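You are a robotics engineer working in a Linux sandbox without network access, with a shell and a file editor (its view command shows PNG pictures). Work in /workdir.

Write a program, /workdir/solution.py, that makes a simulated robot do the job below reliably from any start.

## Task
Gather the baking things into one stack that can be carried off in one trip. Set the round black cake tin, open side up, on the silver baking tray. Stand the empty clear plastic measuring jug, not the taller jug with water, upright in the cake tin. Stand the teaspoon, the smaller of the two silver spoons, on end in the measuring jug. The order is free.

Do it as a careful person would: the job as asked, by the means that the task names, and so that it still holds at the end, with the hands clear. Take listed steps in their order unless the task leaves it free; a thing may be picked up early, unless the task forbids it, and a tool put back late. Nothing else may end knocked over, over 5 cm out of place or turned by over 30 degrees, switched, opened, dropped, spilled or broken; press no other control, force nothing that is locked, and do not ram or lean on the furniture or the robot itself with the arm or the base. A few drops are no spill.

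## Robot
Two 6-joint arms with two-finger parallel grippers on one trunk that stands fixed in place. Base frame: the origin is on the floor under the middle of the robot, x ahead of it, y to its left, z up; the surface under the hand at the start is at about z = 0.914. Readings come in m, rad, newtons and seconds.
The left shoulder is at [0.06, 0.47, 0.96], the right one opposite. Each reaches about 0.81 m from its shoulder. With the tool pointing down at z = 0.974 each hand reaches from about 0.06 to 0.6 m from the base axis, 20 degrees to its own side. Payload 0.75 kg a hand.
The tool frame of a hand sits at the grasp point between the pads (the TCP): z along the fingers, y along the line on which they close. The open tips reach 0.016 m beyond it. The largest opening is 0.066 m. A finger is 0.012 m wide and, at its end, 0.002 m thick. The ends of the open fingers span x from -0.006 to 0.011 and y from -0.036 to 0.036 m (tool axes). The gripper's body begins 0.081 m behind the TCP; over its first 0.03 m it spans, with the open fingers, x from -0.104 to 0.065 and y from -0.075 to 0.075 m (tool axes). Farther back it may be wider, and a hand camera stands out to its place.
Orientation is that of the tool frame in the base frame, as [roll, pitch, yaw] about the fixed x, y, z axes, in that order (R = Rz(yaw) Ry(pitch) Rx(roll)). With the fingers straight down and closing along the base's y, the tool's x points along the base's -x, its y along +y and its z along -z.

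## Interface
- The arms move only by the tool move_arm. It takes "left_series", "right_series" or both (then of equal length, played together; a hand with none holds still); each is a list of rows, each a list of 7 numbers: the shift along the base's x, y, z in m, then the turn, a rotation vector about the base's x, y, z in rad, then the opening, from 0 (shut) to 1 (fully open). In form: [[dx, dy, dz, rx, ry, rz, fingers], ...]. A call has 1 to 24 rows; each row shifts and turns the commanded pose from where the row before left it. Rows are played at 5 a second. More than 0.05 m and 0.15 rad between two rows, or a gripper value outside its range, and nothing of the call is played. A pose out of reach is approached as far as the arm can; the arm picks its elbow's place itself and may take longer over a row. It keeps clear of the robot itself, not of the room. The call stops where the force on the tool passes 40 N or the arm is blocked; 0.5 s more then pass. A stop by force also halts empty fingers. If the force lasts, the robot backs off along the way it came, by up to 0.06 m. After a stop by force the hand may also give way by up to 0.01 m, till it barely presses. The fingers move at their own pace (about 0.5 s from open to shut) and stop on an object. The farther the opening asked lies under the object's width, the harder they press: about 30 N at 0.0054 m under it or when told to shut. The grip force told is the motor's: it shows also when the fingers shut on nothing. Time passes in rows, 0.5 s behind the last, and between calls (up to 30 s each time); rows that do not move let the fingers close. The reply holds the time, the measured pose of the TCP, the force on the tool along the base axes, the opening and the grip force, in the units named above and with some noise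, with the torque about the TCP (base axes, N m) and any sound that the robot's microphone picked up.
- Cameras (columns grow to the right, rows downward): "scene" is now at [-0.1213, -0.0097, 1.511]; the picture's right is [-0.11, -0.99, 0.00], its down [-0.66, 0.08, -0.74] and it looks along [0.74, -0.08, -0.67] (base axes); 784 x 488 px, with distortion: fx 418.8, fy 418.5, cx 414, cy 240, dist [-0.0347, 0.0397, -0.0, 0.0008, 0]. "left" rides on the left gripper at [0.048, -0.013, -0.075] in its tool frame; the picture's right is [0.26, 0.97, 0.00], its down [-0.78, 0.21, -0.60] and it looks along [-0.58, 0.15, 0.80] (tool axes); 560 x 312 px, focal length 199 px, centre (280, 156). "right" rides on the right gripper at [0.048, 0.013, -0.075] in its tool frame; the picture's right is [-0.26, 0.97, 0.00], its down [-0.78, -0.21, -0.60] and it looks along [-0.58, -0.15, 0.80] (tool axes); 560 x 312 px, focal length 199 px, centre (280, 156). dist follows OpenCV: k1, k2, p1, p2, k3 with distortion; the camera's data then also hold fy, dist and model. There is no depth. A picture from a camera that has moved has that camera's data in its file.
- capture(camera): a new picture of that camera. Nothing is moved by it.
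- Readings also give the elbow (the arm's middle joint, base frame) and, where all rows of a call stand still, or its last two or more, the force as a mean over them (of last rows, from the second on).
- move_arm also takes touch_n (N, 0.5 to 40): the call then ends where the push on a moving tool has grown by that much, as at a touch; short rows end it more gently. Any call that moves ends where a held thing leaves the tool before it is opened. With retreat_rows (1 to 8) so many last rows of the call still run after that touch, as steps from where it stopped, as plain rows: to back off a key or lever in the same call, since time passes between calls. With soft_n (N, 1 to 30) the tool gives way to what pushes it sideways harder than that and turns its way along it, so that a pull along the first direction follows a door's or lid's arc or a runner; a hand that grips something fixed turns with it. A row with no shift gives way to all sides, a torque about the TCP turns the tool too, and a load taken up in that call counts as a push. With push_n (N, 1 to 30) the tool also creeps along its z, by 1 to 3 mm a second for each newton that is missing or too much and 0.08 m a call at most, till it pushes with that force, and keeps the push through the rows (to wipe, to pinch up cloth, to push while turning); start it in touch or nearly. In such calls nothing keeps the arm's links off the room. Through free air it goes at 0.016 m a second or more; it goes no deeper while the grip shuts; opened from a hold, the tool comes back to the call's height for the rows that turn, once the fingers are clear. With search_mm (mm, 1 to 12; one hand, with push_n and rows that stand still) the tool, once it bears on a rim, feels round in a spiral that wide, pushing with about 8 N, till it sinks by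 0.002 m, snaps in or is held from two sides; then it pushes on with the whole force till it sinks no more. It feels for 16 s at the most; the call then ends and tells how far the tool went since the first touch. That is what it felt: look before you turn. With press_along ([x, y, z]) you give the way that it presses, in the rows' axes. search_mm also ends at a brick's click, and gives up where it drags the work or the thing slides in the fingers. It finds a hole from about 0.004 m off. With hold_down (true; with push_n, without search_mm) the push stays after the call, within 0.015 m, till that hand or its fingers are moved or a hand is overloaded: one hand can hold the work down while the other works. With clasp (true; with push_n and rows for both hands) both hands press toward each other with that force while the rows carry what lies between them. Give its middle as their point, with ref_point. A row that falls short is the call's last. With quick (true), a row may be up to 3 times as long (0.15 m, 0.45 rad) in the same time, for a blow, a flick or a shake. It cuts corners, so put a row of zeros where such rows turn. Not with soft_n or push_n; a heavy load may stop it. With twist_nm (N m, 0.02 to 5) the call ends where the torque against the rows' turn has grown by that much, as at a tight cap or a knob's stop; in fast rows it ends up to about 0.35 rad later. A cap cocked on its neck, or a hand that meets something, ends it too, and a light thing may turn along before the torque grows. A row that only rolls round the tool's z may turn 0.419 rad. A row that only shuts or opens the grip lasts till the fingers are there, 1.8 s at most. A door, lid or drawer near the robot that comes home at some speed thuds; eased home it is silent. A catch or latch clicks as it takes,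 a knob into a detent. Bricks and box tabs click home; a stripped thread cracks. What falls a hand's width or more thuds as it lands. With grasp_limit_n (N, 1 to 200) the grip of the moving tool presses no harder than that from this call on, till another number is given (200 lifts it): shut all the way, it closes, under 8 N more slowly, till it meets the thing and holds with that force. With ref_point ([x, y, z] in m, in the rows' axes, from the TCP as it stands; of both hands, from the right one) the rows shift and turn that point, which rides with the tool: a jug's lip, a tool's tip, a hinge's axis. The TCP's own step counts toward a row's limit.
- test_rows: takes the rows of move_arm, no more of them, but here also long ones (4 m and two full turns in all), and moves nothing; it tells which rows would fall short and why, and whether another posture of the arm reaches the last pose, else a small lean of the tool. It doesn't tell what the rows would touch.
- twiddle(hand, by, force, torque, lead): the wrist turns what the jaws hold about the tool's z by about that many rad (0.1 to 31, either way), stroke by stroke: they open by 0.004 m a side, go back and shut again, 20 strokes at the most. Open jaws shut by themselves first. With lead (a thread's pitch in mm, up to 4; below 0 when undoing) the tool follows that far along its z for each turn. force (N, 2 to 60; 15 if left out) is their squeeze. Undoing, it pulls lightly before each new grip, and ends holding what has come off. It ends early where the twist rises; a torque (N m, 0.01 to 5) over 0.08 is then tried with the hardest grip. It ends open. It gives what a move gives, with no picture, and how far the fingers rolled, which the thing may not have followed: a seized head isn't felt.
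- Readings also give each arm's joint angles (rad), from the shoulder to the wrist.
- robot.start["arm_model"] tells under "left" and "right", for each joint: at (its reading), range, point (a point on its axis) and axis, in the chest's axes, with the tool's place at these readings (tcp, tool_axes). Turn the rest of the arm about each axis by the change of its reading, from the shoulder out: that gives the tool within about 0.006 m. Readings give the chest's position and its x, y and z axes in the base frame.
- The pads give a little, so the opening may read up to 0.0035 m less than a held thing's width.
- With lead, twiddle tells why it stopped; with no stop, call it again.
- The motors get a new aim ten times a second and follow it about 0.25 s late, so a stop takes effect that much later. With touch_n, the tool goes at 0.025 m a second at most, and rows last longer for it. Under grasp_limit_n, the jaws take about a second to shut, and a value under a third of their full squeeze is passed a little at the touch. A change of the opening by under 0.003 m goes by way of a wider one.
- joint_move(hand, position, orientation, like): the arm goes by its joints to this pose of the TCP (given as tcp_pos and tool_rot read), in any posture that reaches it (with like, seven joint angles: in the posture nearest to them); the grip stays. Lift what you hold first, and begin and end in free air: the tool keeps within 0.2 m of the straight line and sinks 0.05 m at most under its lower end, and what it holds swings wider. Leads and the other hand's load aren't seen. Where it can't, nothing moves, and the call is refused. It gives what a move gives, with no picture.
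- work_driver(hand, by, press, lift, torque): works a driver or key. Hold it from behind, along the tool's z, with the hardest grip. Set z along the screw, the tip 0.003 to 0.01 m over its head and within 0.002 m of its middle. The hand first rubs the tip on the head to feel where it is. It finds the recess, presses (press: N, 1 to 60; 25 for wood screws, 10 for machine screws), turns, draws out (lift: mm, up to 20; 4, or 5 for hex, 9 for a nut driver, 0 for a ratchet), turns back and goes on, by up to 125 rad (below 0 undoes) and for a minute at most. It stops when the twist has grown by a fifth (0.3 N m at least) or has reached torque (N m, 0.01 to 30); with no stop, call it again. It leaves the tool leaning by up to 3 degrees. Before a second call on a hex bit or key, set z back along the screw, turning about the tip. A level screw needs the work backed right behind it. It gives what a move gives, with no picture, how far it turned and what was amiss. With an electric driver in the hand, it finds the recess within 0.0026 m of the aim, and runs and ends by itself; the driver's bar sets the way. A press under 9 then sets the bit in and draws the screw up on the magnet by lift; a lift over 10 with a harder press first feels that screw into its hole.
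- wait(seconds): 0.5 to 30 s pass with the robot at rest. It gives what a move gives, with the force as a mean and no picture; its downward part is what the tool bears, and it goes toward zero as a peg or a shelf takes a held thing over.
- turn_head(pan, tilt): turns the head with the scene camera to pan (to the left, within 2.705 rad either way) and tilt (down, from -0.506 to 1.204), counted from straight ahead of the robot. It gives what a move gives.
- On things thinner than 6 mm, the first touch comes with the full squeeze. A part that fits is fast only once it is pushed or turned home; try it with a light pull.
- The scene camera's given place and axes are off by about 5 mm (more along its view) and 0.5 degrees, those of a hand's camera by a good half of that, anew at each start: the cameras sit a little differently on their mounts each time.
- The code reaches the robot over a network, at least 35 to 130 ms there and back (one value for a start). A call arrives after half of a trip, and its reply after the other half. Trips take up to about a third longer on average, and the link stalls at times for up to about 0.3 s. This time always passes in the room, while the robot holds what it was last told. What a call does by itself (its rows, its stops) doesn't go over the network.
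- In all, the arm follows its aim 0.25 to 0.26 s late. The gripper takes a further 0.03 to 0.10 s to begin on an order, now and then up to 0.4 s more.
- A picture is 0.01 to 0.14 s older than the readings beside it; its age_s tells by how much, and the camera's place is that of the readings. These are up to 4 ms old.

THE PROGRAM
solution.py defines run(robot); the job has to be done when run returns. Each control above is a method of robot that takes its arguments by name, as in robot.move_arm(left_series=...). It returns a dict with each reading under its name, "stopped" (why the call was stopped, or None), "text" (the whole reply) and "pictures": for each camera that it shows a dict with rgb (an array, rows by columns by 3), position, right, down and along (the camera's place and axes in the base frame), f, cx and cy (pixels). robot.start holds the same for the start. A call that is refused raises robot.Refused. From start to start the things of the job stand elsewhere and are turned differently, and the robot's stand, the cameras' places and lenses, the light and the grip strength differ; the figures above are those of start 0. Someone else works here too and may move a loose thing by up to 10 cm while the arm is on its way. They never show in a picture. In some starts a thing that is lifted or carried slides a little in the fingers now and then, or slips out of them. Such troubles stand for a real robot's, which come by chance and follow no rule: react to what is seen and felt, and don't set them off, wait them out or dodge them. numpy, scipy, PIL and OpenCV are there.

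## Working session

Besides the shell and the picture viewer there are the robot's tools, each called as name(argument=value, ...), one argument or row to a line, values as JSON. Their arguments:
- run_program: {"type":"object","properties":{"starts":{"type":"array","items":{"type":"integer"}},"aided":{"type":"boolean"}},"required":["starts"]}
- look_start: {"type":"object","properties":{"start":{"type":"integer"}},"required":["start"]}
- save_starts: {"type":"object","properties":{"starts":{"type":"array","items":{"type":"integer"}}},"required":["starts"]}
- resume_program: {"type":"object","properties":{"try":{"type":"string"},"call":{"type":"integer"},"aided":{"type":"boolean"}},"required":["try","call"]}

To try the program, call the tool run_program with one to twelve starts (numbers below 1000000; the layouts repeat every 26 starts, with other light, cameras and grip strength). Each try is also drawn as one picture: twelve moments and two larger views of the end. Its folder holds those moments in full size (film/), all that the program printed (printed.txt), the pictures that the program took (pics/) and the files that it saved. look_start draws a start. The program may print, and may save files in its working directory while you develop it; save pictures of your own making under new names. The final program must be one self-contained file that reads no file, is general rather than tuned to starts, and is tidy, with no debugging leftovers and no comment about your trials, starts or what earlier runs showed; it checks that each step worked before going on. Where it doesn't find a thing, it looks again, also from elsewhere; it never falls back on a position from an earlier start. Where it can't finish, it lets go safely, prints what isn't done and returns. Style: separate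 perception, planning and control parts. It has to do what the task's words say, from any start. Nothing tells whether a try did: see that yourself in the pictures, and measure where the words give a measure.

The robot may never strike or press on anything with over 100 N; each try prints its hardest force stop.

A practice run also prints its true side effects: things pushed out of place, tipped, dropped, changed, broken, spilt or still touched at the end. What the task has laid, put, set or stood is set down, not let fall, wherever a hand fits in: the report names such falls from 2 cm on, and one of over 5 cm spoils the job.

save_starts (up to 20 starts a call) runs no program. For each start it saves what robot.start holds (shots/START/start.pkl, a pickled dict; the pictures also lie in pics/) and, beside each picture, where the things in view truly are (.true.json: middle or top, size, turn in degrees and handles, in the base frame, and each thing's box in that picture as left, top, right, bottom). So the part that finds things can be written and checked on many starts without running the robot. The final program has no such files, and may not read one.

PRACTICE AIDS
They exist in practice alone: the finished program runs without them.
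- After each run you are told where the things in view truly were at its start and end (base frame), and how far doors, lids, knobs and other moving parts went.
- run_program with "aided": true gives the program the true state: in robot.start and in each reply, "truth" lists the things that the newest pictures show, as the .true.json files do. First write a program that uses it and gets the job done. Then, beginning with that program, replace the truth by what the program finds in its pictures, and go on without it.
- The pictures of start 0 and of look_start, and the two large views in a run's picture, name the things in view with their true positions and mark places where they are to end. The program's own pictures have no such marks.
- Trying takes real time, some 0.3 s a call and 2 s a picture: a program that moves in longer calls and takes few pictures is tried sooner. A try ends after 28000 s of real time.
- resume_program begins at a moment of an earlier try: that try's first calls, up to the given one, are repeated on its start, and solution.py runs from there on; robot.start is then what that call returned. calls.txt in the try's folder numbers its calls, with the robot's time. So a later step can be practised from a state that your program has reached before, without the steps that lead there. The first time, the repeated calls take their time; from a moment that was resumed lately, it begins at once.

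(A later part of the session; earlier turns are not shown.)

```bash
cd /workdir && ls && wc -l src/*.py && cat runs/018_start47/out.txt
```

```text
__pycache__
build.sh
dev
old
pics
runs
shots
solution.py
src
start0
   99 src/a_base.py
  128 src/b_shapes.py
  377 src/c_percep.py
  335 src/d_plan.py
  147 src/e_control.py
  311 src/f_task.py
 1397 total
start {'tin': ('505,-390,951', 176.0), 'tray': ('500,-50,923', 0.0), 'jug': ('644,255,986', 167.0), 'spoon': ('436,178,921', 49.0), 'jb': ('658,252,918', 167.0)}
1 3.4 l travel/move 244,598,1214 off 2,4,4 Fz 14.4 w 65.8  
2 6.7 r travel/move 244,-598,1213 off 2,-4,3 Fz 12.8 w 65.9  
4 PIC 0 scene next_step/survey/scene 
  = find_vessel cake tin <504,-389,914 y0 t0 m0.97>
  = find_tray  <498,-47,917 y-0 t0 m0.99>
  = find_vessel cake tin <502,-387,914 y0 t0 m0.97>
  = find_jug  <665,257,914 y166 t0 m0.77>
  = plan_transfer cake tin <-16,-99,46 y170 t174 m0.00> 438,-39,918 -0.175
5 14.4 r travel/move 406,-370,1115 off -3,-3,8 Fz 7.2 w 65.9  
6 PIC 1 right sight/hand_view/look 
  = find_from_hand cake tin <509,-393,912 y-0 t1 m0.92>
7 16.3 r travel/move 485,-488,1030 off -5,-1,2 Fz -5.5 w 65.9  tin[555,-357,951 y175 t0 f914]
8 PIC 2 scene pinch/check_unmoved/scene tin[557,-356,951 y175 t0 f914]
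  = find_again cake tin <551,-356,914 y0 t0 m0.97>
SETBACK the cake tin has been moved
9 19.0 r travel/move 251,-599,1207 off 4,-5,-1 Fz -8.0 w 65.9  tin[569,-349,951 y175 t0 f914]
10 PIC 3 scene next_step/survey/scene 
  = find_vessel cake tin <565,-346,914 y0 t0 m0.98>
  = find_tray  <498,-47,914 y-0 t0 m0.99>
  = find_vessel cake tin <565,-346,914 y0 t0 m0.97>
  = find_jug  <664,256,914 y166 t0 m0.78>
  = plan_transfer cake tin <-16,-99,46 y170 t174 m0.00> 438,-39,918 -0.175
11 25.1 r travel/move 467,-329,1110 off -4,-5,0 Fz -8.3 w 65.9  
12 PIC 4 right sight/hand_view/look 
  = find_from_hand cake tin <573,-351,912 y-0 t1 m0.93>
13 27.1 r travel/move 553,-446,1038 off -3,-2,1 Fz -8.2 w 65.9  
14 PIC 5 scene pinch/check_unmoved/scene 
  = find_again cake tin <565,-346,914 y0 t0 m0.97>
15 29.4 r settle/move 557,-447,962 off -3,-1,5 Fz 6.2 w 65.9  
16 30.4 r settle/move 557,-447,957 off -2,-1,5 Fz 6.8 w 65.9  
17 31.7 r pinch/set_opening 557,-448,957 off -2,-2,5 Fz 6.6 w 2.8  tin[580,-353,952 y168 t0 f914]
18 PIC 6 scene transfer/pinch/scene 
  = find_pinched cake tin <575,-352,915 y-5 t0 m0.97>
19 33.5 r settle/move 555,-449,987 off -4,-2,-10 Fz -10.6 w 3.0  tin[578,-354,978 y167 t3 f934]
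20 PIC 7 scene transfer/lift/scene 
  = find_held cake tin <576,-354,939 y-7 t1 m0.97>
21 37.3 r transfer/move 412,-135,1011 off -3,-5,-6 Fz -6.3 w 3.0  tin[440,-42,1001 y165 t3 f958]
22 PIC 8 scene transfer/set_down/scene tin[440,-42,1001 y164 t3 f958]
  = find_again baking tray <498,-47,914 y-0 t0 m0.99>
  = find_held cake tin <444,-41,961 y-10 t2 m0.93>
23 39.4 r set_down/move 408,-132,987 off -3,-2,-4 Fz 2.9 w 3.0  tin[436,-39,978 y164 t2 f934]
24 PIC 9 scene transfer/set_down/scene 
  = find_again baking tray <498,-47,914 y-0 t0 m0.99>
  = find_held cake tin <438,-37,939 y-10 t1 m0.95>
25 41.7 r set_down/move 407,-134,962 off -3,-2,-11 Fz 3.3 w 2.6  tin[435,-41,958 y164 t1 f917]
26 43.2 r sink/press_down 408,-133,961 off -3,-1,-12 Fz 6.0 w 3.0  tin[435,-40,956 y164 t0 f918]
27 44.6 r sink/press_down 408,-133,961 off -3,-1,-12 Fz 7.2 w 3.0  
28 45.8 r let_go/set_opening 408,-133,961 off -2,-1,-12 Fz -0.6 w 49.8  tin[435,-40,955 y164 t0 f918]
29 47.9 r rise/move 407,-135,1031 off 1,-1,-26 Fz -8.7 w 49.8  
30 51.5 r travel/move 245,-598,1231 off 5,-5,-5 Fz 11.3 w 65.5  
31 PIC 10 scene next_step/survey/scene 
  = find_vessel cake tin <439,-37,914 y0 t0 m0.94>
  = find_tray  <498,-47,914 y-0 t0 m0.99>
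  = find_vessel cake tin <435,-37,918 y0 t0 m0.94>
  = find_jug  <663,257,914 y166 t0 m0.77>
  = plan_transfer measuring jug <-10,-58,124 y4 t134 m0.00> 435,-37,922 3.072
32 58.3 l travel/move 532,279,1112 off -4,5,-1 Fz -7.7 w 65.8  
33 PIC 11 left sight/hand_view/look 
  = find_from_hand measuring jug <659,247,915 y166 t0 m0.66>
34 60.3 l travel/move 653,308,1108 off -4,2,-4 Fz -7.7 w 65.8  
35 PIC 12 scene pinch/check_unmoved/scene 
  = find_again measuring jug <663,257,914 y166 t0 m0.77>
36 62.7 l settle/move 683,301,1047 off -3,2,4 Fz 7.4 w 65.8  
37 63.8 l settle/move 683,301,1038 off -2,3,2 Fz -0.1 w 65.8  
38 65.0 l pinch/set_opening 682,302,1036 off -3,3,1 Fz 7.3 w 9.6  jug[641,256,987 y165 t1 f912] jb[656,251,919]
39 PIC 13 scene transfer/pinch/scene 
  = find_pinched measuring jug <657,254,916 y163 t2 m0.73>
40 66.8 l settle/move 682,302,1075 off -3,4,-6 Fz -11.4 w 9.5  jug[641,257,1026 y165 t1 f951] jb[656,252,958]
41 PIC 14 scene transfer/lift/scene jb[656,252,957]
  = find_held measuring jug <655,253,955 y163 t2 m0.75>
  = with_handle  <655,253,955 y164 t2 m0.75>
42 70.6 l transfer/move 457,28,1159 off -2,2,-5 Fz -15.5 w 9.4  jug[434,-30,1115 y180 t13 f1020] jb[461,-40,1051]
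43 74.5 r travel/move 383,-203,1152 off -1,-4,-4 Fz 3.9 w 65.5  jug[435,-30,1116 y180 t13 f1021] jb[461,-40,1052]
44 PIC 15 scene transfer/set_down/scene 
  = find_again cake tin <435,-37,918 y0 t0 m0.94>
45 PIC 16 right sight/hand_view/look 
  = find_from_hand cake tin <437,-41,912 y0 t1 m0.88>
  = find_held measuring jug <459,-39,1049 y177 t12 m0.68>
  = with_handle  <459,-39,1049 y178 t12 m0.68>
46 78.1 l set_down/move 470,15,1058 off -4,3,-5 Fz -11.5 w 9.4  jug[442,-37,1010 y180 t2 f935] jb[459,-38,942]
47 PIC 17 scene transfer/set_down/scene jug[442,-37,1011 y180 t2 f935] jb[459,-38,943]
  = find_again cake tin <435,-37,918 y0 t0 m0.94>
48 PIC 18 right sight/hand_view/look 
  = find_from_hand cake tin <435,-36,918 y0 t1 m0.86>
  = find_held measuring jug <456,-37,941 y178 t2 m0.78>
  = with_handle  <456,-37,941 y180 t2 m0.78>
49 80.6 l set_down/move 472,12,1045 off -4,3,-4 Fz -11.3 w 9.4  jug[443,-39,996 y180 t1 f922] jb[458,-38,928]
50 82.2 l sink/press_down 473,11,1043 off -3,2,-6 Fz 16.5 w 9.3  jug[444,-41,995 y180 t1 f920] jb[460,-42,927]
51 83.6 l sink/press_down 473,11,1043 off -3,3,-7 Fz 10.6 w 9.3  jug[444,-41,995 y-180 t1 f920] jb[460,-42,927]
52 85.2 l let_go/set_opening 472,12,1041 off -4,3,-8 Fz 5.9 w 50.5  jug[445,-42,994 y-179 t0 f922] jb[460,-41,926]
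53 87.2 l rise/move 443,14,1116 off -2,4,-10 Fz -13.3 w 50.5  
54 91.5 l travel/move 246,597,1215 off 3,6,-5 Fz 11.6 w 66.0  
55 95.1 r travel/move 247,-593,1209 off 4,-3,-6 Fz 11.3 w 65.5  
56 PIC 19 scene next_step/survey/scene 
  = find_vessel cake tin <438,-37,914 y0 t0 m0.93>
  = find_tray  <498,-47,914 y-0 t0 m0.98>
  = find_vessel cake tin <435,-37,918 y0 t0 m0.93>
  = find_jug  <461,-39,922 y180 t0 m0.65>
  = find_teaspoon  <440,184,914 y49 t0 m0.90>
  = plan_spoon_grip  <-48,-1,19 y17 t171 m0.00>
57 107.5 l travel/move 414,165,1012 off -6,7,-8 Fz -5.2 w 37.9  
58 PIC 20 left take_spoon/hand_view/look 
  = find_teaspoon  <432,178,914 y47 t0 m0.88>
59 113.2 l travel/move 402,138,983 off -4,4,-3 Fz 7.0 w 37.9  
60 114.6 l settle/move 400,142,964 off -3,4,-4 Fz 6.8 w 37.9  
61 PIC 21 left close_look/hand_view/look 
  = find_teaspoon_handle  <435,176,914 y46 t0 m0.95>
62 116.8 l settle/move 402,140,947 off -4,3,-4 Fz 6.1 w 37.9  
63 119.4 l sink/press_down 402,140,930 off -3,3,-20 Fz 12.6 w 38.5  
64 120.8 l sink/press_down 402,140,930 off -4,3,-20 Fz 8.4 w 37.9  
65 PIC 22 left close_look/hand_view/look 
  = find_teaspoon_handle  <435,176,914 y47 t0 m0.93>
66 124.1 l shut_on_surface/press_down 401,140,930 off -5,3,-20 Fz 16.7 w 16.7  spoon[435,178,921 y47 t5 f913]
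67 125.7 l shut_on_surface/press_down 401,140,930 off -4,3,-20 Fz 14.3 w 8.0  spoon[422,187,921 y67 t2 f914]
68 127.3 l rise/move 401,142,956 off -5,5,-40 Fz -8.5 w 8.0  spoon[421,190,947 y68 t4 f938]
69 128.6 l rise/move 403,140,968 off -3,5,-47 Fz -9.7 w 8.0  spoon[423,187,959 y68 t3 f951]
70 132.5 l travel/move 348,73,1178 off 0,1,-38 Fz -8.6 w 8.0  spoon[326,98,1137 y132 t39 f1087]
71 PIC 23 scene stand_spoon/check_unmoved/scene spoon[326,98,1137 y132 t39 f1088]
  = find_again cake tin <435,-37,918 y0 t0 m0.93>
72 PIC 24 left sight/hand_view/look spoon[326,98,1137 y132 t40 f1088]
  = find_from_hand cake tin <435,-47,919 y-0 t1 m0.71>
  = plan_insertion  <460,-37,1227 y114 t102 m0.00> <460,-37,1051 y114 t102 m0.00> 5.742
73 136.1 l travel/move 454,-46,1230 off -4,1,-34 Fz -7.7 w 8.0  spoon[452,-57,1176 y162 t87 f1105]
74 138.7 l settle/move 459,-45,1112 off -4,3,-24 Fz 5.1 w 8.0  spoon[457,-59,1060 y-177 t89 f989]
75 139.9 l settle/move 461,-45,1100 off -2,4,-26 Fz 2.3 w 8.0  spoon[458,-57,1048 y157 t87 f977]
76 142.3 l stand_spoon/move 461,-45,1084 off 0,6,9 Fz 19.0 w 8.0  jug[445,-42,995 y-179 t0 f922] spoon[459,-61,1034 y-140 t91 f963]
77 143.3 l let_go/set_opening 460,-46,1085 off -1,5,9 Fz 20.2 w 19.2  jug[445,-41,995 y-179 t1 f921] spoon[470,-73,994 y147 t78 f923] jb[460,-41,927]
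78 145.2 l rise/move 445,-16,1077 off 1,-2,-45 Fz -2.7 w 19.7  tin[436,-40,955 y164 t0 f918] jug[436,-25,1002 y-179 t14 f909] spoon[457,-26,985 y-160 t52 f925] jb[459,-40,938]
79 146.8 l rise/move 444,-10,1122 off 2,-1,-55 Fz -7.4 w 19.7  jug[451,-41,994 y-172 t0 f922] spoon[471,-39,974 y-172 t44 f919] jb[465,-39,926]
80 151.7 l travel/move 244,602,1236 off 5,7,-29 Fz -8.4 w 66.1  
81 PIC 25 scene next_step/survey/scene 
  = find_vessel cake tin <439,-37,914 y0 t0 m0.91>
  = find_tray  <498,-47,914 y-0 t0 m0.98>
  = find_vessel cake tin <435,-37,918 y0 t0 m0.92>
  = find_jug  <466,-37,922 y-170 t0 m0.62>
  = spoon_evidence  1.000
  = find_teaspoon  <863,459,914 y85 t0 m0.52>
```

```bash
cd /workdir && cat src/d_plan.py
```

```text
# ============================== planning ==============================

class Setback(Exception):
    """A step did not go as planned; the scene has to be looked at afresh."""


def tool_axes(heading, lean=0.0, bank=0.0):
    """Fingers down and camera facing heading; lean swings the fingers that way, bank to the left of it."""
    return about(2, heading) @ about(0, bank) @ about(1, -np.asarray(lean)) @ np.diag([-1.0, 1.0, -1.0])


def gripper_points(width):
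    """Points on the fingers and on the body of the gripper, in tool axes."""
    edges = np.concatenate([finger_corners(side, width).reshape(3, 4, 3) for side in (-1, 1)], 1)
    fingers = np.concatenate([edges[0] + s * (edges[1] - edges[0]) for s in np.linspace(0, 1, 7)] + [edges[2]])
    return fingers, np.concatenate(GRIPPER_BODY)


class Kinematics:
    """Closed-form model of one arm. A posture is the swivel, the slopes of upper arm and forearm,
    and the twist, bend and roll of the wrist."""

    def __init__(self, start, side):
        model = start["arm_model"][side]
        joints = np.array(model["point"])
        self.shoulder = joints[1] + np.array(start["chest position"])
        self.upper, self.fore = length(joints[3] - joints[1]), length(joints[5] - joints[3])
        self.hand = length(np.array(model["tcp"]) - joints[5])
        self.bend_limit, self.roll_limit = model["range"][5][1], model["range"][6][1]

    def wrist(self, position, axes):
        return position - self.hand * axes[..., 2] - self.shoulder

    def posture(self, position, axes):
        wrist = self.wrist(position, axes)
        a, b, span = self.upper, self.fore, length(wrist)
        rise = np.arcsin(wrist[..., 2] / span)
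        upper = rise + np.arccos(np.clip((a * a + span * span - b * b) / (2 * a * span), -1, 1))
        fore = rise - np.arccos(np.clip((b * b + span * span - a * a) / (2 * b * span), -1, 1))
        m = np.swapaxes(about(2, bearing(wrist)) @ about(1, np.pi / 2 - fore), -1, -2) @ axes
        return np.stack([bearing(wrist), upper, fore, bearing(m[..., 2]), np.arccos(np.clip(m[..., 2, 2], -1, 1)),
                         np.arctan2(m[..., 2, 1], -m[..., 2, 0])], -1)

    def pose(self, posture):
        swivel, upper, fore, twist, bend, roll = np.moveaxis(posture, -1, 0)
        axes = about(2, swivel) @ about(1, np.pi / 2 - fore) @ about(2, twist) @ about(1, bend) @ about(2, roll)
        out = self.upper * np.cos(upper) + self.fore * np.cos(fore)
        up = self.upper * np.sin(upper) + self.fore * np.sin(fore)
        return self.shoulder + out[..., None] * level(swivel) + up[..., None] * UP + self.hand * axes[..., 2], axes

    def strain(self, position, axes):
        """0 for a pose well inside the arm's ranges, 1 at the edge of what it can do."""
        wrist = self.wrist(position, axes)
        twist, bend, roll = np.moveaxis(self.posture(position, axes)[..., 3:], -1, 0)
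        bend_limit = self.bend_limit - 0.45 * np.clip(-np.cos(roll), 0, 1)  # the bracket meets the forearm
        return np.maximum(0, np.max([
            (length(wrist) - self.upper - self.fore + 0.07) / 0.052, (0.15 - length(flat(wrist))) / 0.08,
            (bend - bend_limit + 0.3) / 0.23, (0.45 - bend) / 0.3,
            (np.abs(roll) - self.roll_limit + 0.2) / 0.13, (np.abs(twist) - 2.0) / 0.7], 0))

    def stretched(self, tool):
        return length(self.wrist(tool.position, tool.axes)) > self.upper + self.fore - 0.05

    def within_reach(self, position, axes):
        """The positions, drawn in toward the shoulder where the elbow would be straight."""
        wrist = self.wrist(position, axes)
        farthest = np.sqrt(np.maximum((self.upper + self.fore - 0.009) ** 2 - wrist[..., 2] ** 2, 0))
        return position - unit(flat(wrist)) * np.maximum(length(flat(wrist)) - farthest, 0)[..., None]

    def solids(self, tool, width):
        """Convex solids that cover the arm, for masking it out of pictures."""
        swivel, upper = self.posture(tool.position, tool.axes)[:2]
        elbow = self.shoulder + self.upper * (np.cos(upper) * level(swivel) + np.sin(upper) * UP)
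        wrist = self.shoulder + self.wrist(tool.position, tool.axes)
        ball = 0.05 * unit(grid(*[[-1, 1e-6, 1]] * 3))
        links = [np.concatenate([a + ball, b + ball]) for a, b in ((self.shoulder, elbow), (elbow, wrist))]
        return links + [tool.to_base(part) for part in GRIPPER_BODY + [finger_corners(side, width) for side in (-1, 1)]]


def effort(strain):
    return 2 * strain ** 3 + 20 * np.maximum(strain - 1, 0)


def crowding(distance, wanted):
    """Cost of a clearance that is smaller than wanted."""
    return 4 * np.maximum(1 - distance / wanted, 0) ** 2


def solid_distance(own, shape):
    """Distance of points, given in a thing's own axes, from that thing taken as solid."""
    above = own[..., 2] - shape.height
    if shape is TRAY:
        beside = np.max(np.abs(own[..., :2]) - shape.half, -1)
    else:
        beside = length(flat(own)) - shape.rim
    distance = np.hypot(np.maximum(above, 0), np.maximum(beside, 0)) + np.minimum(np.maximum(above, beside), 0)
    return np.minimum(distance, handle_distance(own)) if shape is JUG else distance


def wall_distance(own, vessel):
    z = np.clip(own[..., 2], 0, vessel.height)
    return np.hypot(length(flat(own)) - vessel.radius(z) + 0.0015, own[..., 2] - z) - 0.0015


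def handle_distance(own):
    return length(own - np.clip(own, [0.055, -0.011, 0.025], [0.101, 0.011, 0.137]))


def clearance(points, things):
    """The smallest distance of each set of points from the things, a dict of shapes and their places."""
    distances = [solid_distance(place.to_own(points), shape).min(-1) for shape, place in things.items()]
    return np.min(distances + [np.ones(points.shape[:-2])], 0)


def fingers_hemmed_in(tool, width, things):
    fingers = tool.to_base(gripper_points(width)[0])
    return min(clearance(fingers, things), fingers[:, 2].min() - COUNTER_Z - 0.015) < 0.01


def plan_travel(kin, start, goal, things, carried):
    """Tool poses along a sweep of the joints, arched as far as the gripper and the carried points need."""
    a, b = kin.posture(start.position, start.axes), kin.posture(goal.position, goal.axes)
    s = np.linspace(0, 1, 61)
    arches = np.arange(0, 0.61, 0.05)
    postures = a + s[:, None] * (b - a) + np.multiply.outer(np.outer(arches, np.sin(np.pi * s).clip(0) ** 0.7), [0, 1, 1, 0, 0, 0])
    positions, axes = kin.pose(postures)
    points = riding(positions, axes, np.concatenate([*gripper_points(MAX_OPENING), carried]))
    room = np.minimum(clearance(points, things), points[..., 2].min(-1) - COUNTER_Z - 0.03)
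    wanted = np.minimum(0.045, np.minimum(room[:, :1] + 0.15 * s, room[:, -1:] + 0.15 * s[::-1]))
    best = np.argmin(np.max(wanted - room, 1) + 0.02 * arches)
    return [Place(p, r) for p, r in zip(positions[best], axes[best])]


def plan_rest(kin):
    """A pose out at the arm's own side, where it hides nothing from the scene camera."""
    swivel = 0.6 * np.sign(kin.shoulder[1])
    return Place(kin.shoulder + 0.22 * level(swivel) + 0.25 * UP, tool_axes(swivel, 0.15))


def plan_search(kin):
    """High poses from which the hand camera sees the counter ahead of the arm and ahead of the robot's middle."""
    swivels = -np.sign(kin.shoulder[1]) * np.array([0.1, 0.7])
    return [Place(kin.shoulder + 0.42 * level(swivel) + 0.3 * UP, tool_axes(swivel, 0.6)) for swivel in swivels]


def plan_look(kin, target, distance, heading, lean, things, carried):
    """A tool pose from which the hand camera sees target between the fingertips, or past them if they are shut."""
    sight = np.array([-0.18, 0, 0.98] if len(carried) else [-0.36, 0, 0.93])
    swing, leans, far = grid(np.radians(np.arange(-180, 180, 10)), np.arange(-0.5, 0.9, 0.05), [0.85, 1.0, 1.15, 1.3]).T
    axes = tool_axes(heading + swing, leans)
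    positions = target - apply(axes, np.array([0.048, 0, -0.075]) + np.outer(far * distance, sight))
    points = riding(positions, axes, np.concatenate([*gripper_points(MAX_OPENING), carried]))
    room = np.minimum(clearance(points, things), points[..., 2].min(-1) - COUNTER_Z - 0.02)
    best = np.argmin(effort(kin.strain(positions, axes)) + 3 * crowding(room, 0.035)
                     + 0.5 * swing ** 2 + 2 * (leans - lean) ** 2 + 5 * (far - 1) ** 2)
    return Place(positions[best], axes[best])


def pinch_poses(vessel, depth, around, side, lean):
    """Tool poses, from the vessel's foot, that pinch its wall depth below the rim at the bearing around."""
    heading = around - side * np.pi / 2
    z = vessel.height - depth
    ahead = 0.45 * depth * np.tan(lean)  # centres the leaning pads on the curved wall
    positions = (vessel.radius(z) - 0.001) * level(around) + ahead[..., None] * level(heading) + z * UP
    return positions, tool_axes(heading, lean, -side * np.arctan(vessel.taper))


def raised(kin, positions, axes, feet, height, radius, tipping):
    """Tool poses raised with what they carry, and swung about its feet toward the shoulder, which shortens the reach."""
    tipping = np.asarray(tipping)[..., None]
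    swing = turn(tipping * np.cross(UP, unit(flat(kin.shoulder - feet))))
    return feet + apply(swing, positions - feet) + (height + radius * np.sin(tipping)) * UP, swing @ axes


def plan_hover(kin, low, foot, height, radius):
    """The pose that holds a thing height above where low stands it, tipped no more than the reach calls for."""
    tipping = np.arange(0, 0.8, 0.025)
    positions, axes = raised(kin, low.position, low.axes, foot, height, radius, tipping)
    best = np.argmin(effort(kin.strain(positions, axes)) + 4 * tipping + 10 * tipping ** 2)
    return Place(positions[best], axes[best])


Transfer = namedtuple("Transfer", "grip middle yaw")
PINCH_DEPTH = {TIN: 0.028, JUG: 0.021}
CARRY_HEIGHT = {TIN: TRAY.height + 0.025, JUG: TIN.height + 0.04}


def seat(vessel, middle, yaw):
    """Where the foot goes for a place centred on middle: the jug's body and handle get the same room."""
    return middle - (0.022 if vessel is JUG else 0.0) * level(yaw)


def way_out(axes, vessel, room):
    """The shift that takes pinching fingers up and back until their tips have so much room above the rim."""
    way = UP - axes[..., 2]
    return way / way[..., 2:] * (PINCH_DEPTH[vessel] + TIP_REACH + room)


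def jug_place_cost(kin, feet, yaw, tin):
    """The jug needs room in the tin; the hand that brings the spoon needs it near, with the handle out of the way."""
    extent = np.maximum(length(flat(feet - tin.position)) + JUG.radius(TIN.height), length(flat(feet + 0.101 * level(yaw) - tin.position)))
    return (3 * crowding(TIN.foot - extent, 0.021) + effort(np.maximum(length(flat(feet - kin.shoulder)) - 0.57, 0) / 0.075)
            + 0.3 * crowding(np.abs(wrap(yaw - bearing(kin.shoulder - feet))), 0.9))


def plan_transfer(kin, vessel, middles, things):
    """Chooses how to pinch a vessel, on which of the middles to set it down (the first is the best)
    and how it is turned there. The grip is the tool in the vessel's axes."""
    source = things[vessel]
    around, side, lean = grid(np.radians(np.arange(-180, 180, 10)), [-1, 1], np.arange(0, 0.95, 0.1)).T
    offsets, own_axes = pinch_poses(vessel, PINCH_DEPTH[vessel], around, side, lean)
    picks, axes = source.to_base(offsets), source.axes @ own_axes
    fingers, body = (riding(picks, axes, part) for part in gripper_points(MAX_OPENING))
    points = np.concatenate([fingers, body], 1)
    strain = np.max([kin.strain(picks + shift, axes) for shift in (0, 0.04 * UP, way_out(axes, vessel, 0.03))], 0)
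    cost = (effort(strain) + 1.5 * lean ** 3 + 0.1 * kin.posture(picks, axes)[:, 5] ** 2
            + crowding(clearance(points, {s: p for s, p in things.items() if s is not vessel}), 0.02)
            + crowding(wall_distance(source.to_own(body), vessel).min(-1), 0.012))
    if vessel is JUG:
        cost += (crowding(handle_distance(source.to_own(points)).min(-1), 0.02)
                 + 3 * crowding(np.abs(around), 1.1) + 3 * crowding(np.pi - np.abs(around), 1.1))
    pick, which, swing = grid(np.argsort(cost)[:150], range(len(middles)), np.radians(np.arange(-120, 121, 10))).T
    pick, middle, yaw = pick.astype(int), middles[which.astype(int)], source.yaw + swing
    feet = seat(vessel, middle, yaw)
    low, low_axes = feet + apply(about(2, yaw), offsets[pick]), about(2, yaw) @ own_axes[pick]
    far_strain = np.max([kin.strain(low, low_axes), kin.strain(low + way_out(low_axes, vessel, 0.02), low_axes),
                         kin.strain(*raised(kin, low, low_axes, feet, CARRY_HEIGHT[vessel], vessel.foot, 0.2))], 0)
    cost = cost[pick] + effort(far_strain) + 0.1 * swing ** 2 + 0.12 * which ** 2
    if vessel is JUG:
        cost += jug_place_cost(kin, feet, yaw, things[TIN])
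    best = np.argmin(cost)
    if max(strain[pick[best]], far_strain[best]) > 1.2:
        return None
    return Transfer(Place(offsets[pick[best]], own_axes[pick[best]]), middle[best], yaw[best])


def between(start, end, share):
    """The pose that lies a share of the way from start to end."""
    return Place(start.position + share * (end.position - start.position),
                 turn(share * rotvec_of(end.axes @ start.axes.T)) @ start.axes)


def plan_carry(kin, vessel, held, tool, transfer):
    """Tool poses that level the held vessel, raise it before it nears its place and bring it above that place."""
    end = Place(seat(vessel, transfer.middle, transfer.yaw), about(2, transfer.yaw))
    start = Place(flat(held.position) + end.position * UP, about(2, held.yaw))
    midway = between(start, end, max(1 - 0.25 / (length(end.position - start.position) + 1e-6), 0) if vessel is JUG else 0.0)
    return [plan_hover(kin, place.carrying(held.relative(tool)), place.position, CARRY_HEIGHT[vessel], vessel.foot)
            for place in (midway, end)]


def stands_on_tray(tin, tray):
    return bool(np.all(np.abs(tray.to_own(tin.position)[:2]) < TRAY.half - TIN.foot - 0.005))


def stands_in_tin(jug, tin):
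    return length(flat(jug.position - tin.position)) < 0.055


def plan_tin_places(tray, jug_shoulder):
    """Places for the tin along the tray: from its middle, or what the arm with the jug reaches, toward the robot."""
    shoulder = flat(tray.to_own(jug_shoulder))
    along, across = np.clip([1.4, 0.4] * (length(shoulder) - np.array([0.6, 0.64])), 0, [0.06, 0.008])
    return tray.to_base(grid(np.sign(shoulder[0]) * np.arange(along, 0.061, 0.015), [np.sign(shoulder[1]) * across], [TRAY.floor]))


def plan_jug_places(tin, shoulder):
    """Places for the jug: from the tin's middle a little toward the arm."""
    return tin.position + TIN.floor * UP + np.outer([0, 0.008, 0.016], unit(flat(shoulder - tin.position)))


SPOON_OPENING = 0.038
SPOON_GRIP = np.array([-0.045, 0.0, 0.003])
SPOON_TIP = np.array([TEASPOON.half_length, 0.0, 0.008])
SPOON_END = np.array([-TEASPOON.half_length, 0.0, 0.003])
FINGERTIPS = np.array([0.001, 0.0, TIP_REACH])

Insertion = namedtuple("Insertion", "above inside cost")


def plan_insertion(kin, held, things):
    """Tool poses above and in the jug for a spoon that lies at held in tool axes. It ends on its bowl's tip,
    slanting a little the way the fingers point."""
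    jug, side = things[JUG], np.sign(held.axes[0, 0])
    upright = np.arccos(held.axes[2, 0])
    swing, slant, ahead, gap = grid(np.arange(-1.5, 1.6, 0.25), np.arange(0, 0.51, 0.07), np.arange(-0.028, 0.02, 0.007),
                                    [0.005, 0.009, 0.013, 0.018, 0.026, 0.034, 0.042]).T
    pointing = bearing(jug.position - kin.shoulder) + swing
    axes = tool_axes(pointing + np.pi * (side < 0), side * (upright - slant))
    feet = jug.position + ahead[:, None] * level(pointing) + np.outer(JUG.floor + gap, UP)
    positions = feet - axes @ held.to_base(SPOON_TIP)
    points = riding(positions, axes, np.concatenate(gripper_points(0.014)))
    own = jug.to_own(points)
    room = np.min([wall_distance(own, JUG).min(-1), handle_distance(own).min(-1), clearance(points, {TIN: things[TIN]}),
                   JUG.top - 0.009 - length(flat(jug.to_own(positions + axes @ held.to_base(SPOON_END))))], 0)
    strain = np.maximum(kin.strain(positions, axes), kin.strain(positions + 0.015 * UP, axes))
    cost = (effort(strain) + 3 * crowding(room, 0.01) + (gap / 0.011) ** 2 + 0.3 * swing ** 2 + 8 * (slant - 0.25) ** 2
            + (ahead / 0.025) ** 2 + 100 * ((strain > 1.2) | (room < 0.002)))
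    best = np.argmin(cost)
    inside = Place(positions[best], axes[best])
    return Insertion(plan_hover(kin, inside, feet[best], JUG.height + 0.036 - gap[best], 0.0), inside, cost[best])


def squared(spoon, tool):
    """The spoon as fingers that close on its handle leave it: between their tips and along their pads."""
    along = np.cross(tool.axes[:, 1], UP)
    axes = about(2, bearing(along * np.sign(along @ spoon.axes[:, 0])))
    tips = tool.to_base(FINGERTIPS)
    return Place(tips - axes @ [spoon.to_own(tips)[0], 0, SPOON_GRIP[2]], axes)


def plan_spoon_grip(kin, spoon, things):
    """The tool, in the spoon's axes, with its fingertips on the surface either side of the handle. It leans
    so that the fingers point toward the bowl, which lets the spoon hang deep in the jug."""
    skew, options = np.arange(-0.8, 0.81, 0.05), []
    bowls = spoon.to_base(SPOON_GRIP) + level(spoon.yaw + skew)[:, None] * np.array([[0.05], [0.08], [0.11]])
    for side, lean in grid([1, -1], [0.6, 0.5, 0.7, 0.4, 0.3, 0.15]):
        axes = tool_axes(spoon.yaw + np.pi * (side > 0) + skew, -side * lean)
        positions = spoon.to_base(SPOON_GRIP) - axes @ FINGERTIPS
        fingers, body = (riding(positions, axes, part) for part in gripper_points(SPOON_OPENING))
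        strain = np.maximum(kin.strain(positions, axes), kin.strain(positions + 0.035 * UP, axes))
        room = np.min([clearance(body, things), clearance(fingers, things) + 0.01, body[..., 2].min(-1) - COUNTER_Z - 0.006], 0)
        cost = (effort(strain) + 3 * crowding(room, 0.025) + (10 + 20 * crowding(clearance(bowls, things), 0.025)) * skew ** 2
                + 100 * ((strain > 1.15) | (room < 0.008)))
        best = np.argmin(cost)
        if cost[best] < 100:
            tool = Place(positions[best], axes[best])
            insertion = plan_insertion(kin, tool.relative(squared(spoon, tool)), things)
            options.append((cost[best] + 3 * (side < 0) + insertion.cost, tool))
            if options[-1][0] < 2:
                break
    cost, tool = min(options, key=lambda option: option[0], default=(100, None))
    return spoon.relative(tool) if cost < 100 else None
```

```bash
cd /workdir && cat src/f_task.py
```

```text
# ============================== the job ==============================

# What a hand carries: its shape, its place in tool axes, and where it was taken from.
Load = namedtuple("Load", "shape place source")

HEAD_POSES = [(0.0, 0.8), (0.4, 0.75), (-0.4, 0.75)]
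GOOD_MATCH = {TIN: 0.5, TRAY: 0.5, JUG: 0.36, TEASPOON: 0.7}
STEPS = ("the cake tin on the baking tray", "the measuring jug in the cake tin", "the teaspoon in the measuring jug")
MAX_ROUNDS = 16


class Job:
    def __init__(self, robot):
        self.robot = robot
        self.arms = [Arm(robot, "left"), Arm(robot, "right")]
        self.things = {}
        self.steps_done = 0
        self.head_pose = None
        self.scene_error = np.zeros(3)
        self.overview = None
        self.empty_jug_view = None
        self.no_spoon_at = []

    def other(self, arm):
        return self.arms[1 - self.arms.index(arm)]

    def choose_arm(self, shape, place, planner):
        """The nearest arm for which the planner finds a way, with its plan."""
        for arm in sorted(self.arms, key=lambda arm: length(place.position - arm.kin.shoulder)):
            plan = planner(arm.kin)
            if plan:
                return arm, plan
        raise Setback(f"no arm can take the {shape.name} to its place")

    # ---------- looking ----------

    def scene(self, head_pose=None):
        if head_pose not in (None, self.head_pose):
            self.robot.turn_head(pan=head_pose[0], tilt=head_pose[1])
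            self.head_pose = head_pose
        view = View(self.robot.capture(camera="scene")["pictures"]["scene"])
        view.position -= self.scene_error
        return view.without([solid for arm in self.arms for solid in arm.kin.solids(arm.tool, arm.width)], 5)

    def hand_view(self, arm):
        other = self.other(arm)
        return arm.look().without(other.kin.solids(other.tool, other.width), 5)

    def aim(self, arm, target, distance, heading, lean):
        arm.travel(plan_look(arm.kin, target, distance, heading, lean, self.things, arm.carried), self.things)

    def sight(self, arm, shape):
        """A view from the arm's hand, with the arm's reading put right by a thing whose place is known."""
        known, view = self.things[shape], self.hand_view(arm)
        seen = find_from_hand(view, shape, known, arm.tool.position)
        if seen.match < 0.5 or not arm.align(seen, known):
            return None
        camera = known.carrying(seen.relative(Place(view.position, view.axes)))
        view.position, view.axes = camera.position, camera.axes
        return view

    def viewpoints(self):
        """Views of the counter, as many as are asked for: the overview, then with the head turned, then from the hands."""
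        yield self.overview
        for head_pose in HEAD_POSES[1:] + HEAD_POSES[:1]:
            yield self.scene(head_pose)
        for arm in self.arms:
            for pose in plan_search(arm.kin):
                arm.travel(pose, self.things)
                view = self.hand_view(arm)
                self.rest()
                yield view

    def survey(self):
        """Finds the tin, the tray and the jug."""
        left_in_tin = self.things[JUG] if self.things and stands_in_tin(self.things[JUG], self.things[TIN]) else None
        self.overview, found = self.scene(HEAD_POSES[0]), {}
        for view in self.viewpoints():
            tin, tray = found.get(TIN) or find_vessel(view, TIN), found.get(TRAY)
            if not tray:
                tray = find_tray(past(view, TIN, tin))
                error = (tray.position[2] - COUNTER_Z) * UP
                tray = tray.shifted(-error)
                if view is self.overview and tray.match > GOOD_MATCH[TRAY]:
                    self.scene_error += error
                    view.position -= error
            tin = found.get(TIN) or find_vessel(view, TIN, COUNTER_Z + TRAY.floor * stands_on_tray(tin, tray), tin.position, 0.015)
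            jug = found.get(JUG) or find_jug(view, tin, left_in_tin)
            found = {shape: place for shape, place in ((TRAY, tray), (TIN, tin), (JUG, jug)) if place.match > GOOD_MATCH[shape]}
            if len(found) == 3:
                self.things = found
                return
        raise Setback(" and ".join(f"the {shape.name}" for shape in (TRAY, TIN, JUG) if shape not in found) + " could not be found")

    def check_unmoved(self, shape):
        if find_again(self.scene(), shape, self.things[shape]) is not self.things[shape]:
            raise Setback(f"the {shape.name} has been moved")

    # ---------- tin and jug ----------

    def pinch(self, arm, vessel, grip):
        source = self.things[vessel]
        pick = source.carrying(grip)
        self.aim(arm, source.position + 0.5 * vessel.height * UP, 0.27, bearing(-pick.axes[:, 0]), 0.25)
        self.sight(arm, vessel)
        arm.travel(pick.shifted(way_out(pick.axes, vessel, 0.035)), self.things)
        self.check_unmoved(vessel)
        arm.settle(pick)
        arm.set_opening(0)
        if not arm.holding:
            raise Setback(f"the {vessel.name} was not gripped")
        gripped = find_pinched(self.scene(), vessel, source, arm.tool.position)
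        arm.load = Load(vessel, arm.tool.relative(gripped), source)

    def check_load(self, arm, views, play):
        """Measures how the vessel hangs from the fingers now."""
        vessel, tcp = arm.load.shape, arm.tool.position
        held = find_held(views, vessel, arm.tool.carrying(arm.load.place), tcp, play)
        if held.match < 0.6 * GOOD_MATCH[vessel]:
            raise Setback(f"the {vessel.name} does not show in the hand")
        if vessel is JUG:
            held = with_handle(views, held, 0.7)
        arm.load = arm.load._replace(place=arm.tool.relative(held))
        return held

    def lift(self, arm):
        before = arm.load.place
        arm.settle(arm.tool.shifted(0.045 * UP), tolerance=0.015)
        held = self.check_load(arm, [self.scene()], 0.002)
        if arm.load.place.to_own(np.zeros(3))[2] - before.to_own(np.zeros(3))[2] > 0.012 or held.tilt > 0.3:
            raise Setback(f"the {arm.load.shape.name} slid in the fingers")
        return held

    def set_down(self, arm, support, middle):
        """Lowers the vessel onto its support in stages, each from a new look at both."""
        vessel, observer = arm.load.shape, self.other(arm)
        spot = self.things[support].to_own(middle)
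        if vessel is JUG:
            self.aim(observer, middle + 0.06 * UP, 0.33, -1.3 * np.sign(observer.kin.shoulder[1]), 0.5)
        for _ in range(7):
            views = [self.scene()]
            self.things[support] = find_again(past(views[0], vessel, arm.tool.carrying(arm.load.place)), support, self.things[support])
            if vessel is JUG:
                views = [into_tin(view, self.things[TIN]) for view in views + [self.sight(observer, TIN)] if view]
            held = self.check_load(arm, views, 0.01)
            target = Place(seat(vessel, self.things[support].to_base(spot), held.yaw), about(2, held.yaw))
            low, gap = target.carrying(held.relative(arm.tool)), held.position[2] - target.position[2]
            hover = plan_hover(arm.kin, low, target.position, min(gap, support.height + 0.015), vessel.foot)
            if gap > support.height + 0.005 and length(flat(target.position - held.position)) > 0.014:
                arm.move(hover, step=0.015)
            elif gap > 0.035:
                arm.move(hover, low.shifted(0.018 * UP), step=0.012)
            else:
                arm.move(low.shifted(0.004 * UP), step=0.006)
                arm.sink(4, low.position[2] - 0.02)
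                if arm.tool.position[2] > low.position[2] + 0.015:
                    break
                self.things[vessel] = target
                arm.let_go(0.05, way_out(arm.tool.axes, vessel, 0.04))
                return
        raise Setback(f"the {vessel.name} did not come to stand")

    def transfer(self, vessel, support, middles):
        """Takes the vessel to one of the places on its support that middles gives for an arm."""
        arm, plan = self.choose_arm(vessel, self.things[vessel], lambda kin: plan_transfer(kin, vessel, middles(kin), self.things))
        self.pinch(arm, vessel, plan.grip)
        held = self.lift(arm)
        arm.move(*plan_carry(arm.kin, vessel, held, arm.tool, plan))
        self.set_down(arm, support, plan.middle)

    # ---------- teaspoon ----------

    def lying_spoon(self, view):
        for shape, place in self.things.items():
            view = past(view, shape, place)
        return find_teaspoon(view, doubted=self.no_spoon_at)

    def spoon_is_in_jug(self):
        return (self.empty_jug_view is not None and spoon_evidence(self.empty_jug_view, self.overview, self.things[JUG]) > 0.55
                and self.lying_spoon(self.overview).match < 0.8)

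    def seek_spoon(self):
        for view in self.viewpoints():
            spoon = self.lying_spoon(view)
            if spoon.match > GOOD_MATCH[TEASPOON]:
                return spoon
        raise Setback("the teaspoon could not be found")

    def close_look(self, arm, expected):
        seen = find_teaspoon_handle(self.hand_view(arm), expected)
        if seen.match < 0.45:
            raise Setback("the teaspoon is not under the fingers")
        return seen

    def straddle(self, arm, spoon, grip):
        """Sets the fingertips down either side of the spoon's handle; gives the spoon as seen from there."""
        for _ in range(3):
            arm.settle(spoon.carrying(grip).shifted(0.014 * UP), step=0.008)
            arm.touch_down(spoon.position[2])
            spoon = self.close_look(arm, spoon)
            if np.all(np.abs(spoon.to_own(arm.tool.to_base(FINGERTIPS)) - SPOON_GRIP)[:2] < [0.01, 0.008]):
                return spoon
            arm.rise(0.025 * UP)
        raise Setback("the fingers did not come down beside the teaspoon's handle")

    def take_spoon(self, arm, spoon, grip):
        arm.opening = SPOON_OPENING
        self.aim(arm, spoon.position, 0.19, spoon.yaw + np.pi, -0.45)
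        seen = find_teaspoon(self.hand_view(arm), spoon.to_base(SPOON_BOWL), 0.05)
        if seen.match < 0.6:
            self.no_spoon_at.append(spoon.position)
            raise Setback("the teaspoon is not where it was seen")
        self.empty_jug_view = self.overview
        arm.travel(seen.carrying(grip).shifted(0.045 * UP), self.things)
        arm.settle(seen.carrying(grip).shifted(0.032 * UP), step=0.008, tolerance=0.006)
        seen = self.straddle(arm, self.close_look(arm, seen), grip)
        arm.shut_on_surface()
        if not arm.holding:
            raise Setback("the teaspoon was not gripped")
        spoon = squared(seen, arm.tool)
        arm.load = Load(TEASPOON, arm.tool.relative(spoon), spoon)
        arm.rise(0.045 * UP, step=0.012)

    def stand_spoon(self):
        spoon = self.seek_spoon()
        arm, grip = self.choose_arm(TEASPOON, spoon, lambda kin: plan_spoon_grip(kin, spoon, self.things))
        self.take_spoon(arm, spoon, grip)
        tin, jug = self.things[TIN], self.things[JUG]
        self.aim(arm, tin.position + 0.04 * UP, 0.34, bearing(jug.position - arm.kin.shoulder), 0.5)
        self.check_unmoved(TIN)
        self.sight(arm, TIN)
        insertion = plan_insertion(arm.kin, arm.load.place, self.things)
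        arm.travel(insertion.above, self.things)
        arm.settle(between(insertion.inside, insertion.above, 0.3), tolerance=0.008)
        arm.move(insertion.inside, step=0.007)
        arm.let_go(0.02, 0.04 * (UP - arm.tool.axes[:, 2]))

    # ---------- the whole ----------

    def put_back(self, arm):
        shape, place, source = arm.load
        back = source.carrying(place.relative(Place(np.zeros(3))))
        if length(flat(back.position - arm.tool.position)) > 0.05:
            held = arm.tool.to_base(arm.carried)
            foot = held[np.argmin(held[:, 2])]
            rise = max(COUNTER_Z + CARRY_HEIGHT.get(shape, JUG.height + 0.045) - foot[2], 0.005)
            arm.move(plan_hover(arm.kin, arm.tool, foot, rise, 0.03), step=0.015)
            arm.travel(back.shifted(0.04 * UP), {s: p for s, p in self.things.items() if s is not shape})
        arm.settle(back.shifted(0.012 * UP), tolerance=0.008)
        arm.sink(8, back.position[2] - 0.015)

    def rest(self):
        """Puts back what is still held and takes the hands out of the way."""
        for arm in self.arms:
            if arm.load and arm.holding:
                self.put_back(arm)
            if arm.load or fingers_hemmed_in(arm.tool, arm.width, self.things):
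                arm.let_go(max(arm.opening, SPOON_OPENING), way_out(arm.tool.axes, TIN, 0.03))
            arm.forget_error()
            goal = plan_rest(arm.kin)
            if length(goal.position - arm.tool.position) > 0.05:
                arm.opening = MAX_OPENING
                arm.travel(goal, self.things)

    def next_step(self):
        """Looks at the scene, notes how many steps are done and does the next."""
        self.rest()
        self.survey()
        tray, tin, jug = (self.things[shape] for shape in (TRAY, TIN, JUG))
        if not stands_on_tray(tin, tray):
            self.steps_done = 0
            jug_shoulder = min((arm.kin.shoulder for arm in self.arms), key=lambda shoulder: length(shoulder - jug.position))
            self.transfer(TIN, TRAY, lambda kin: plan_tin_places(tray, jug_shoulder))
        elif not stands_in_tin(jug, tin):
            self.steps_done = 1
            self.transfer(JUG, TIN, lambda kin: plan_jug_places(tin, kin.shoulder))
        elif not self.spoon_is_in_jug():
            self.steps_done = 2
            self.stand_spoon()
        else:
            self.steps_done = 3

    def give_up(self):
        """Ends with the hands empty; what cannot be put back is set down where it is."""
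        for arm in [None] + self.arms:
            try:
                if arm and arm.load:
                    arm.sink(10, COUNTER_Z)
                    arm.let_go(SPOON_OPENING, 0.08 * UP)
                self.rest()
                return
            except (Setback, self.robot.Refused) as trouble:
                print(f"Could not clear the hands: {trouble}.")

    def work(self):
        for _ in range(MAX_ROUNDS):
            try:
                self.next_step()
            except (Setback, self.robot.Refused) as trouble:
                print(f"Looking again: {trouble}.")
            if self.steps_done == len(STEPS):
                print("The stack is complete.")
                return
        self.give_up()
        print(f"Not done: {', '.join(STEPS[self.steps_done:])}.")


def run(robot):
    Job(robot).work()
```

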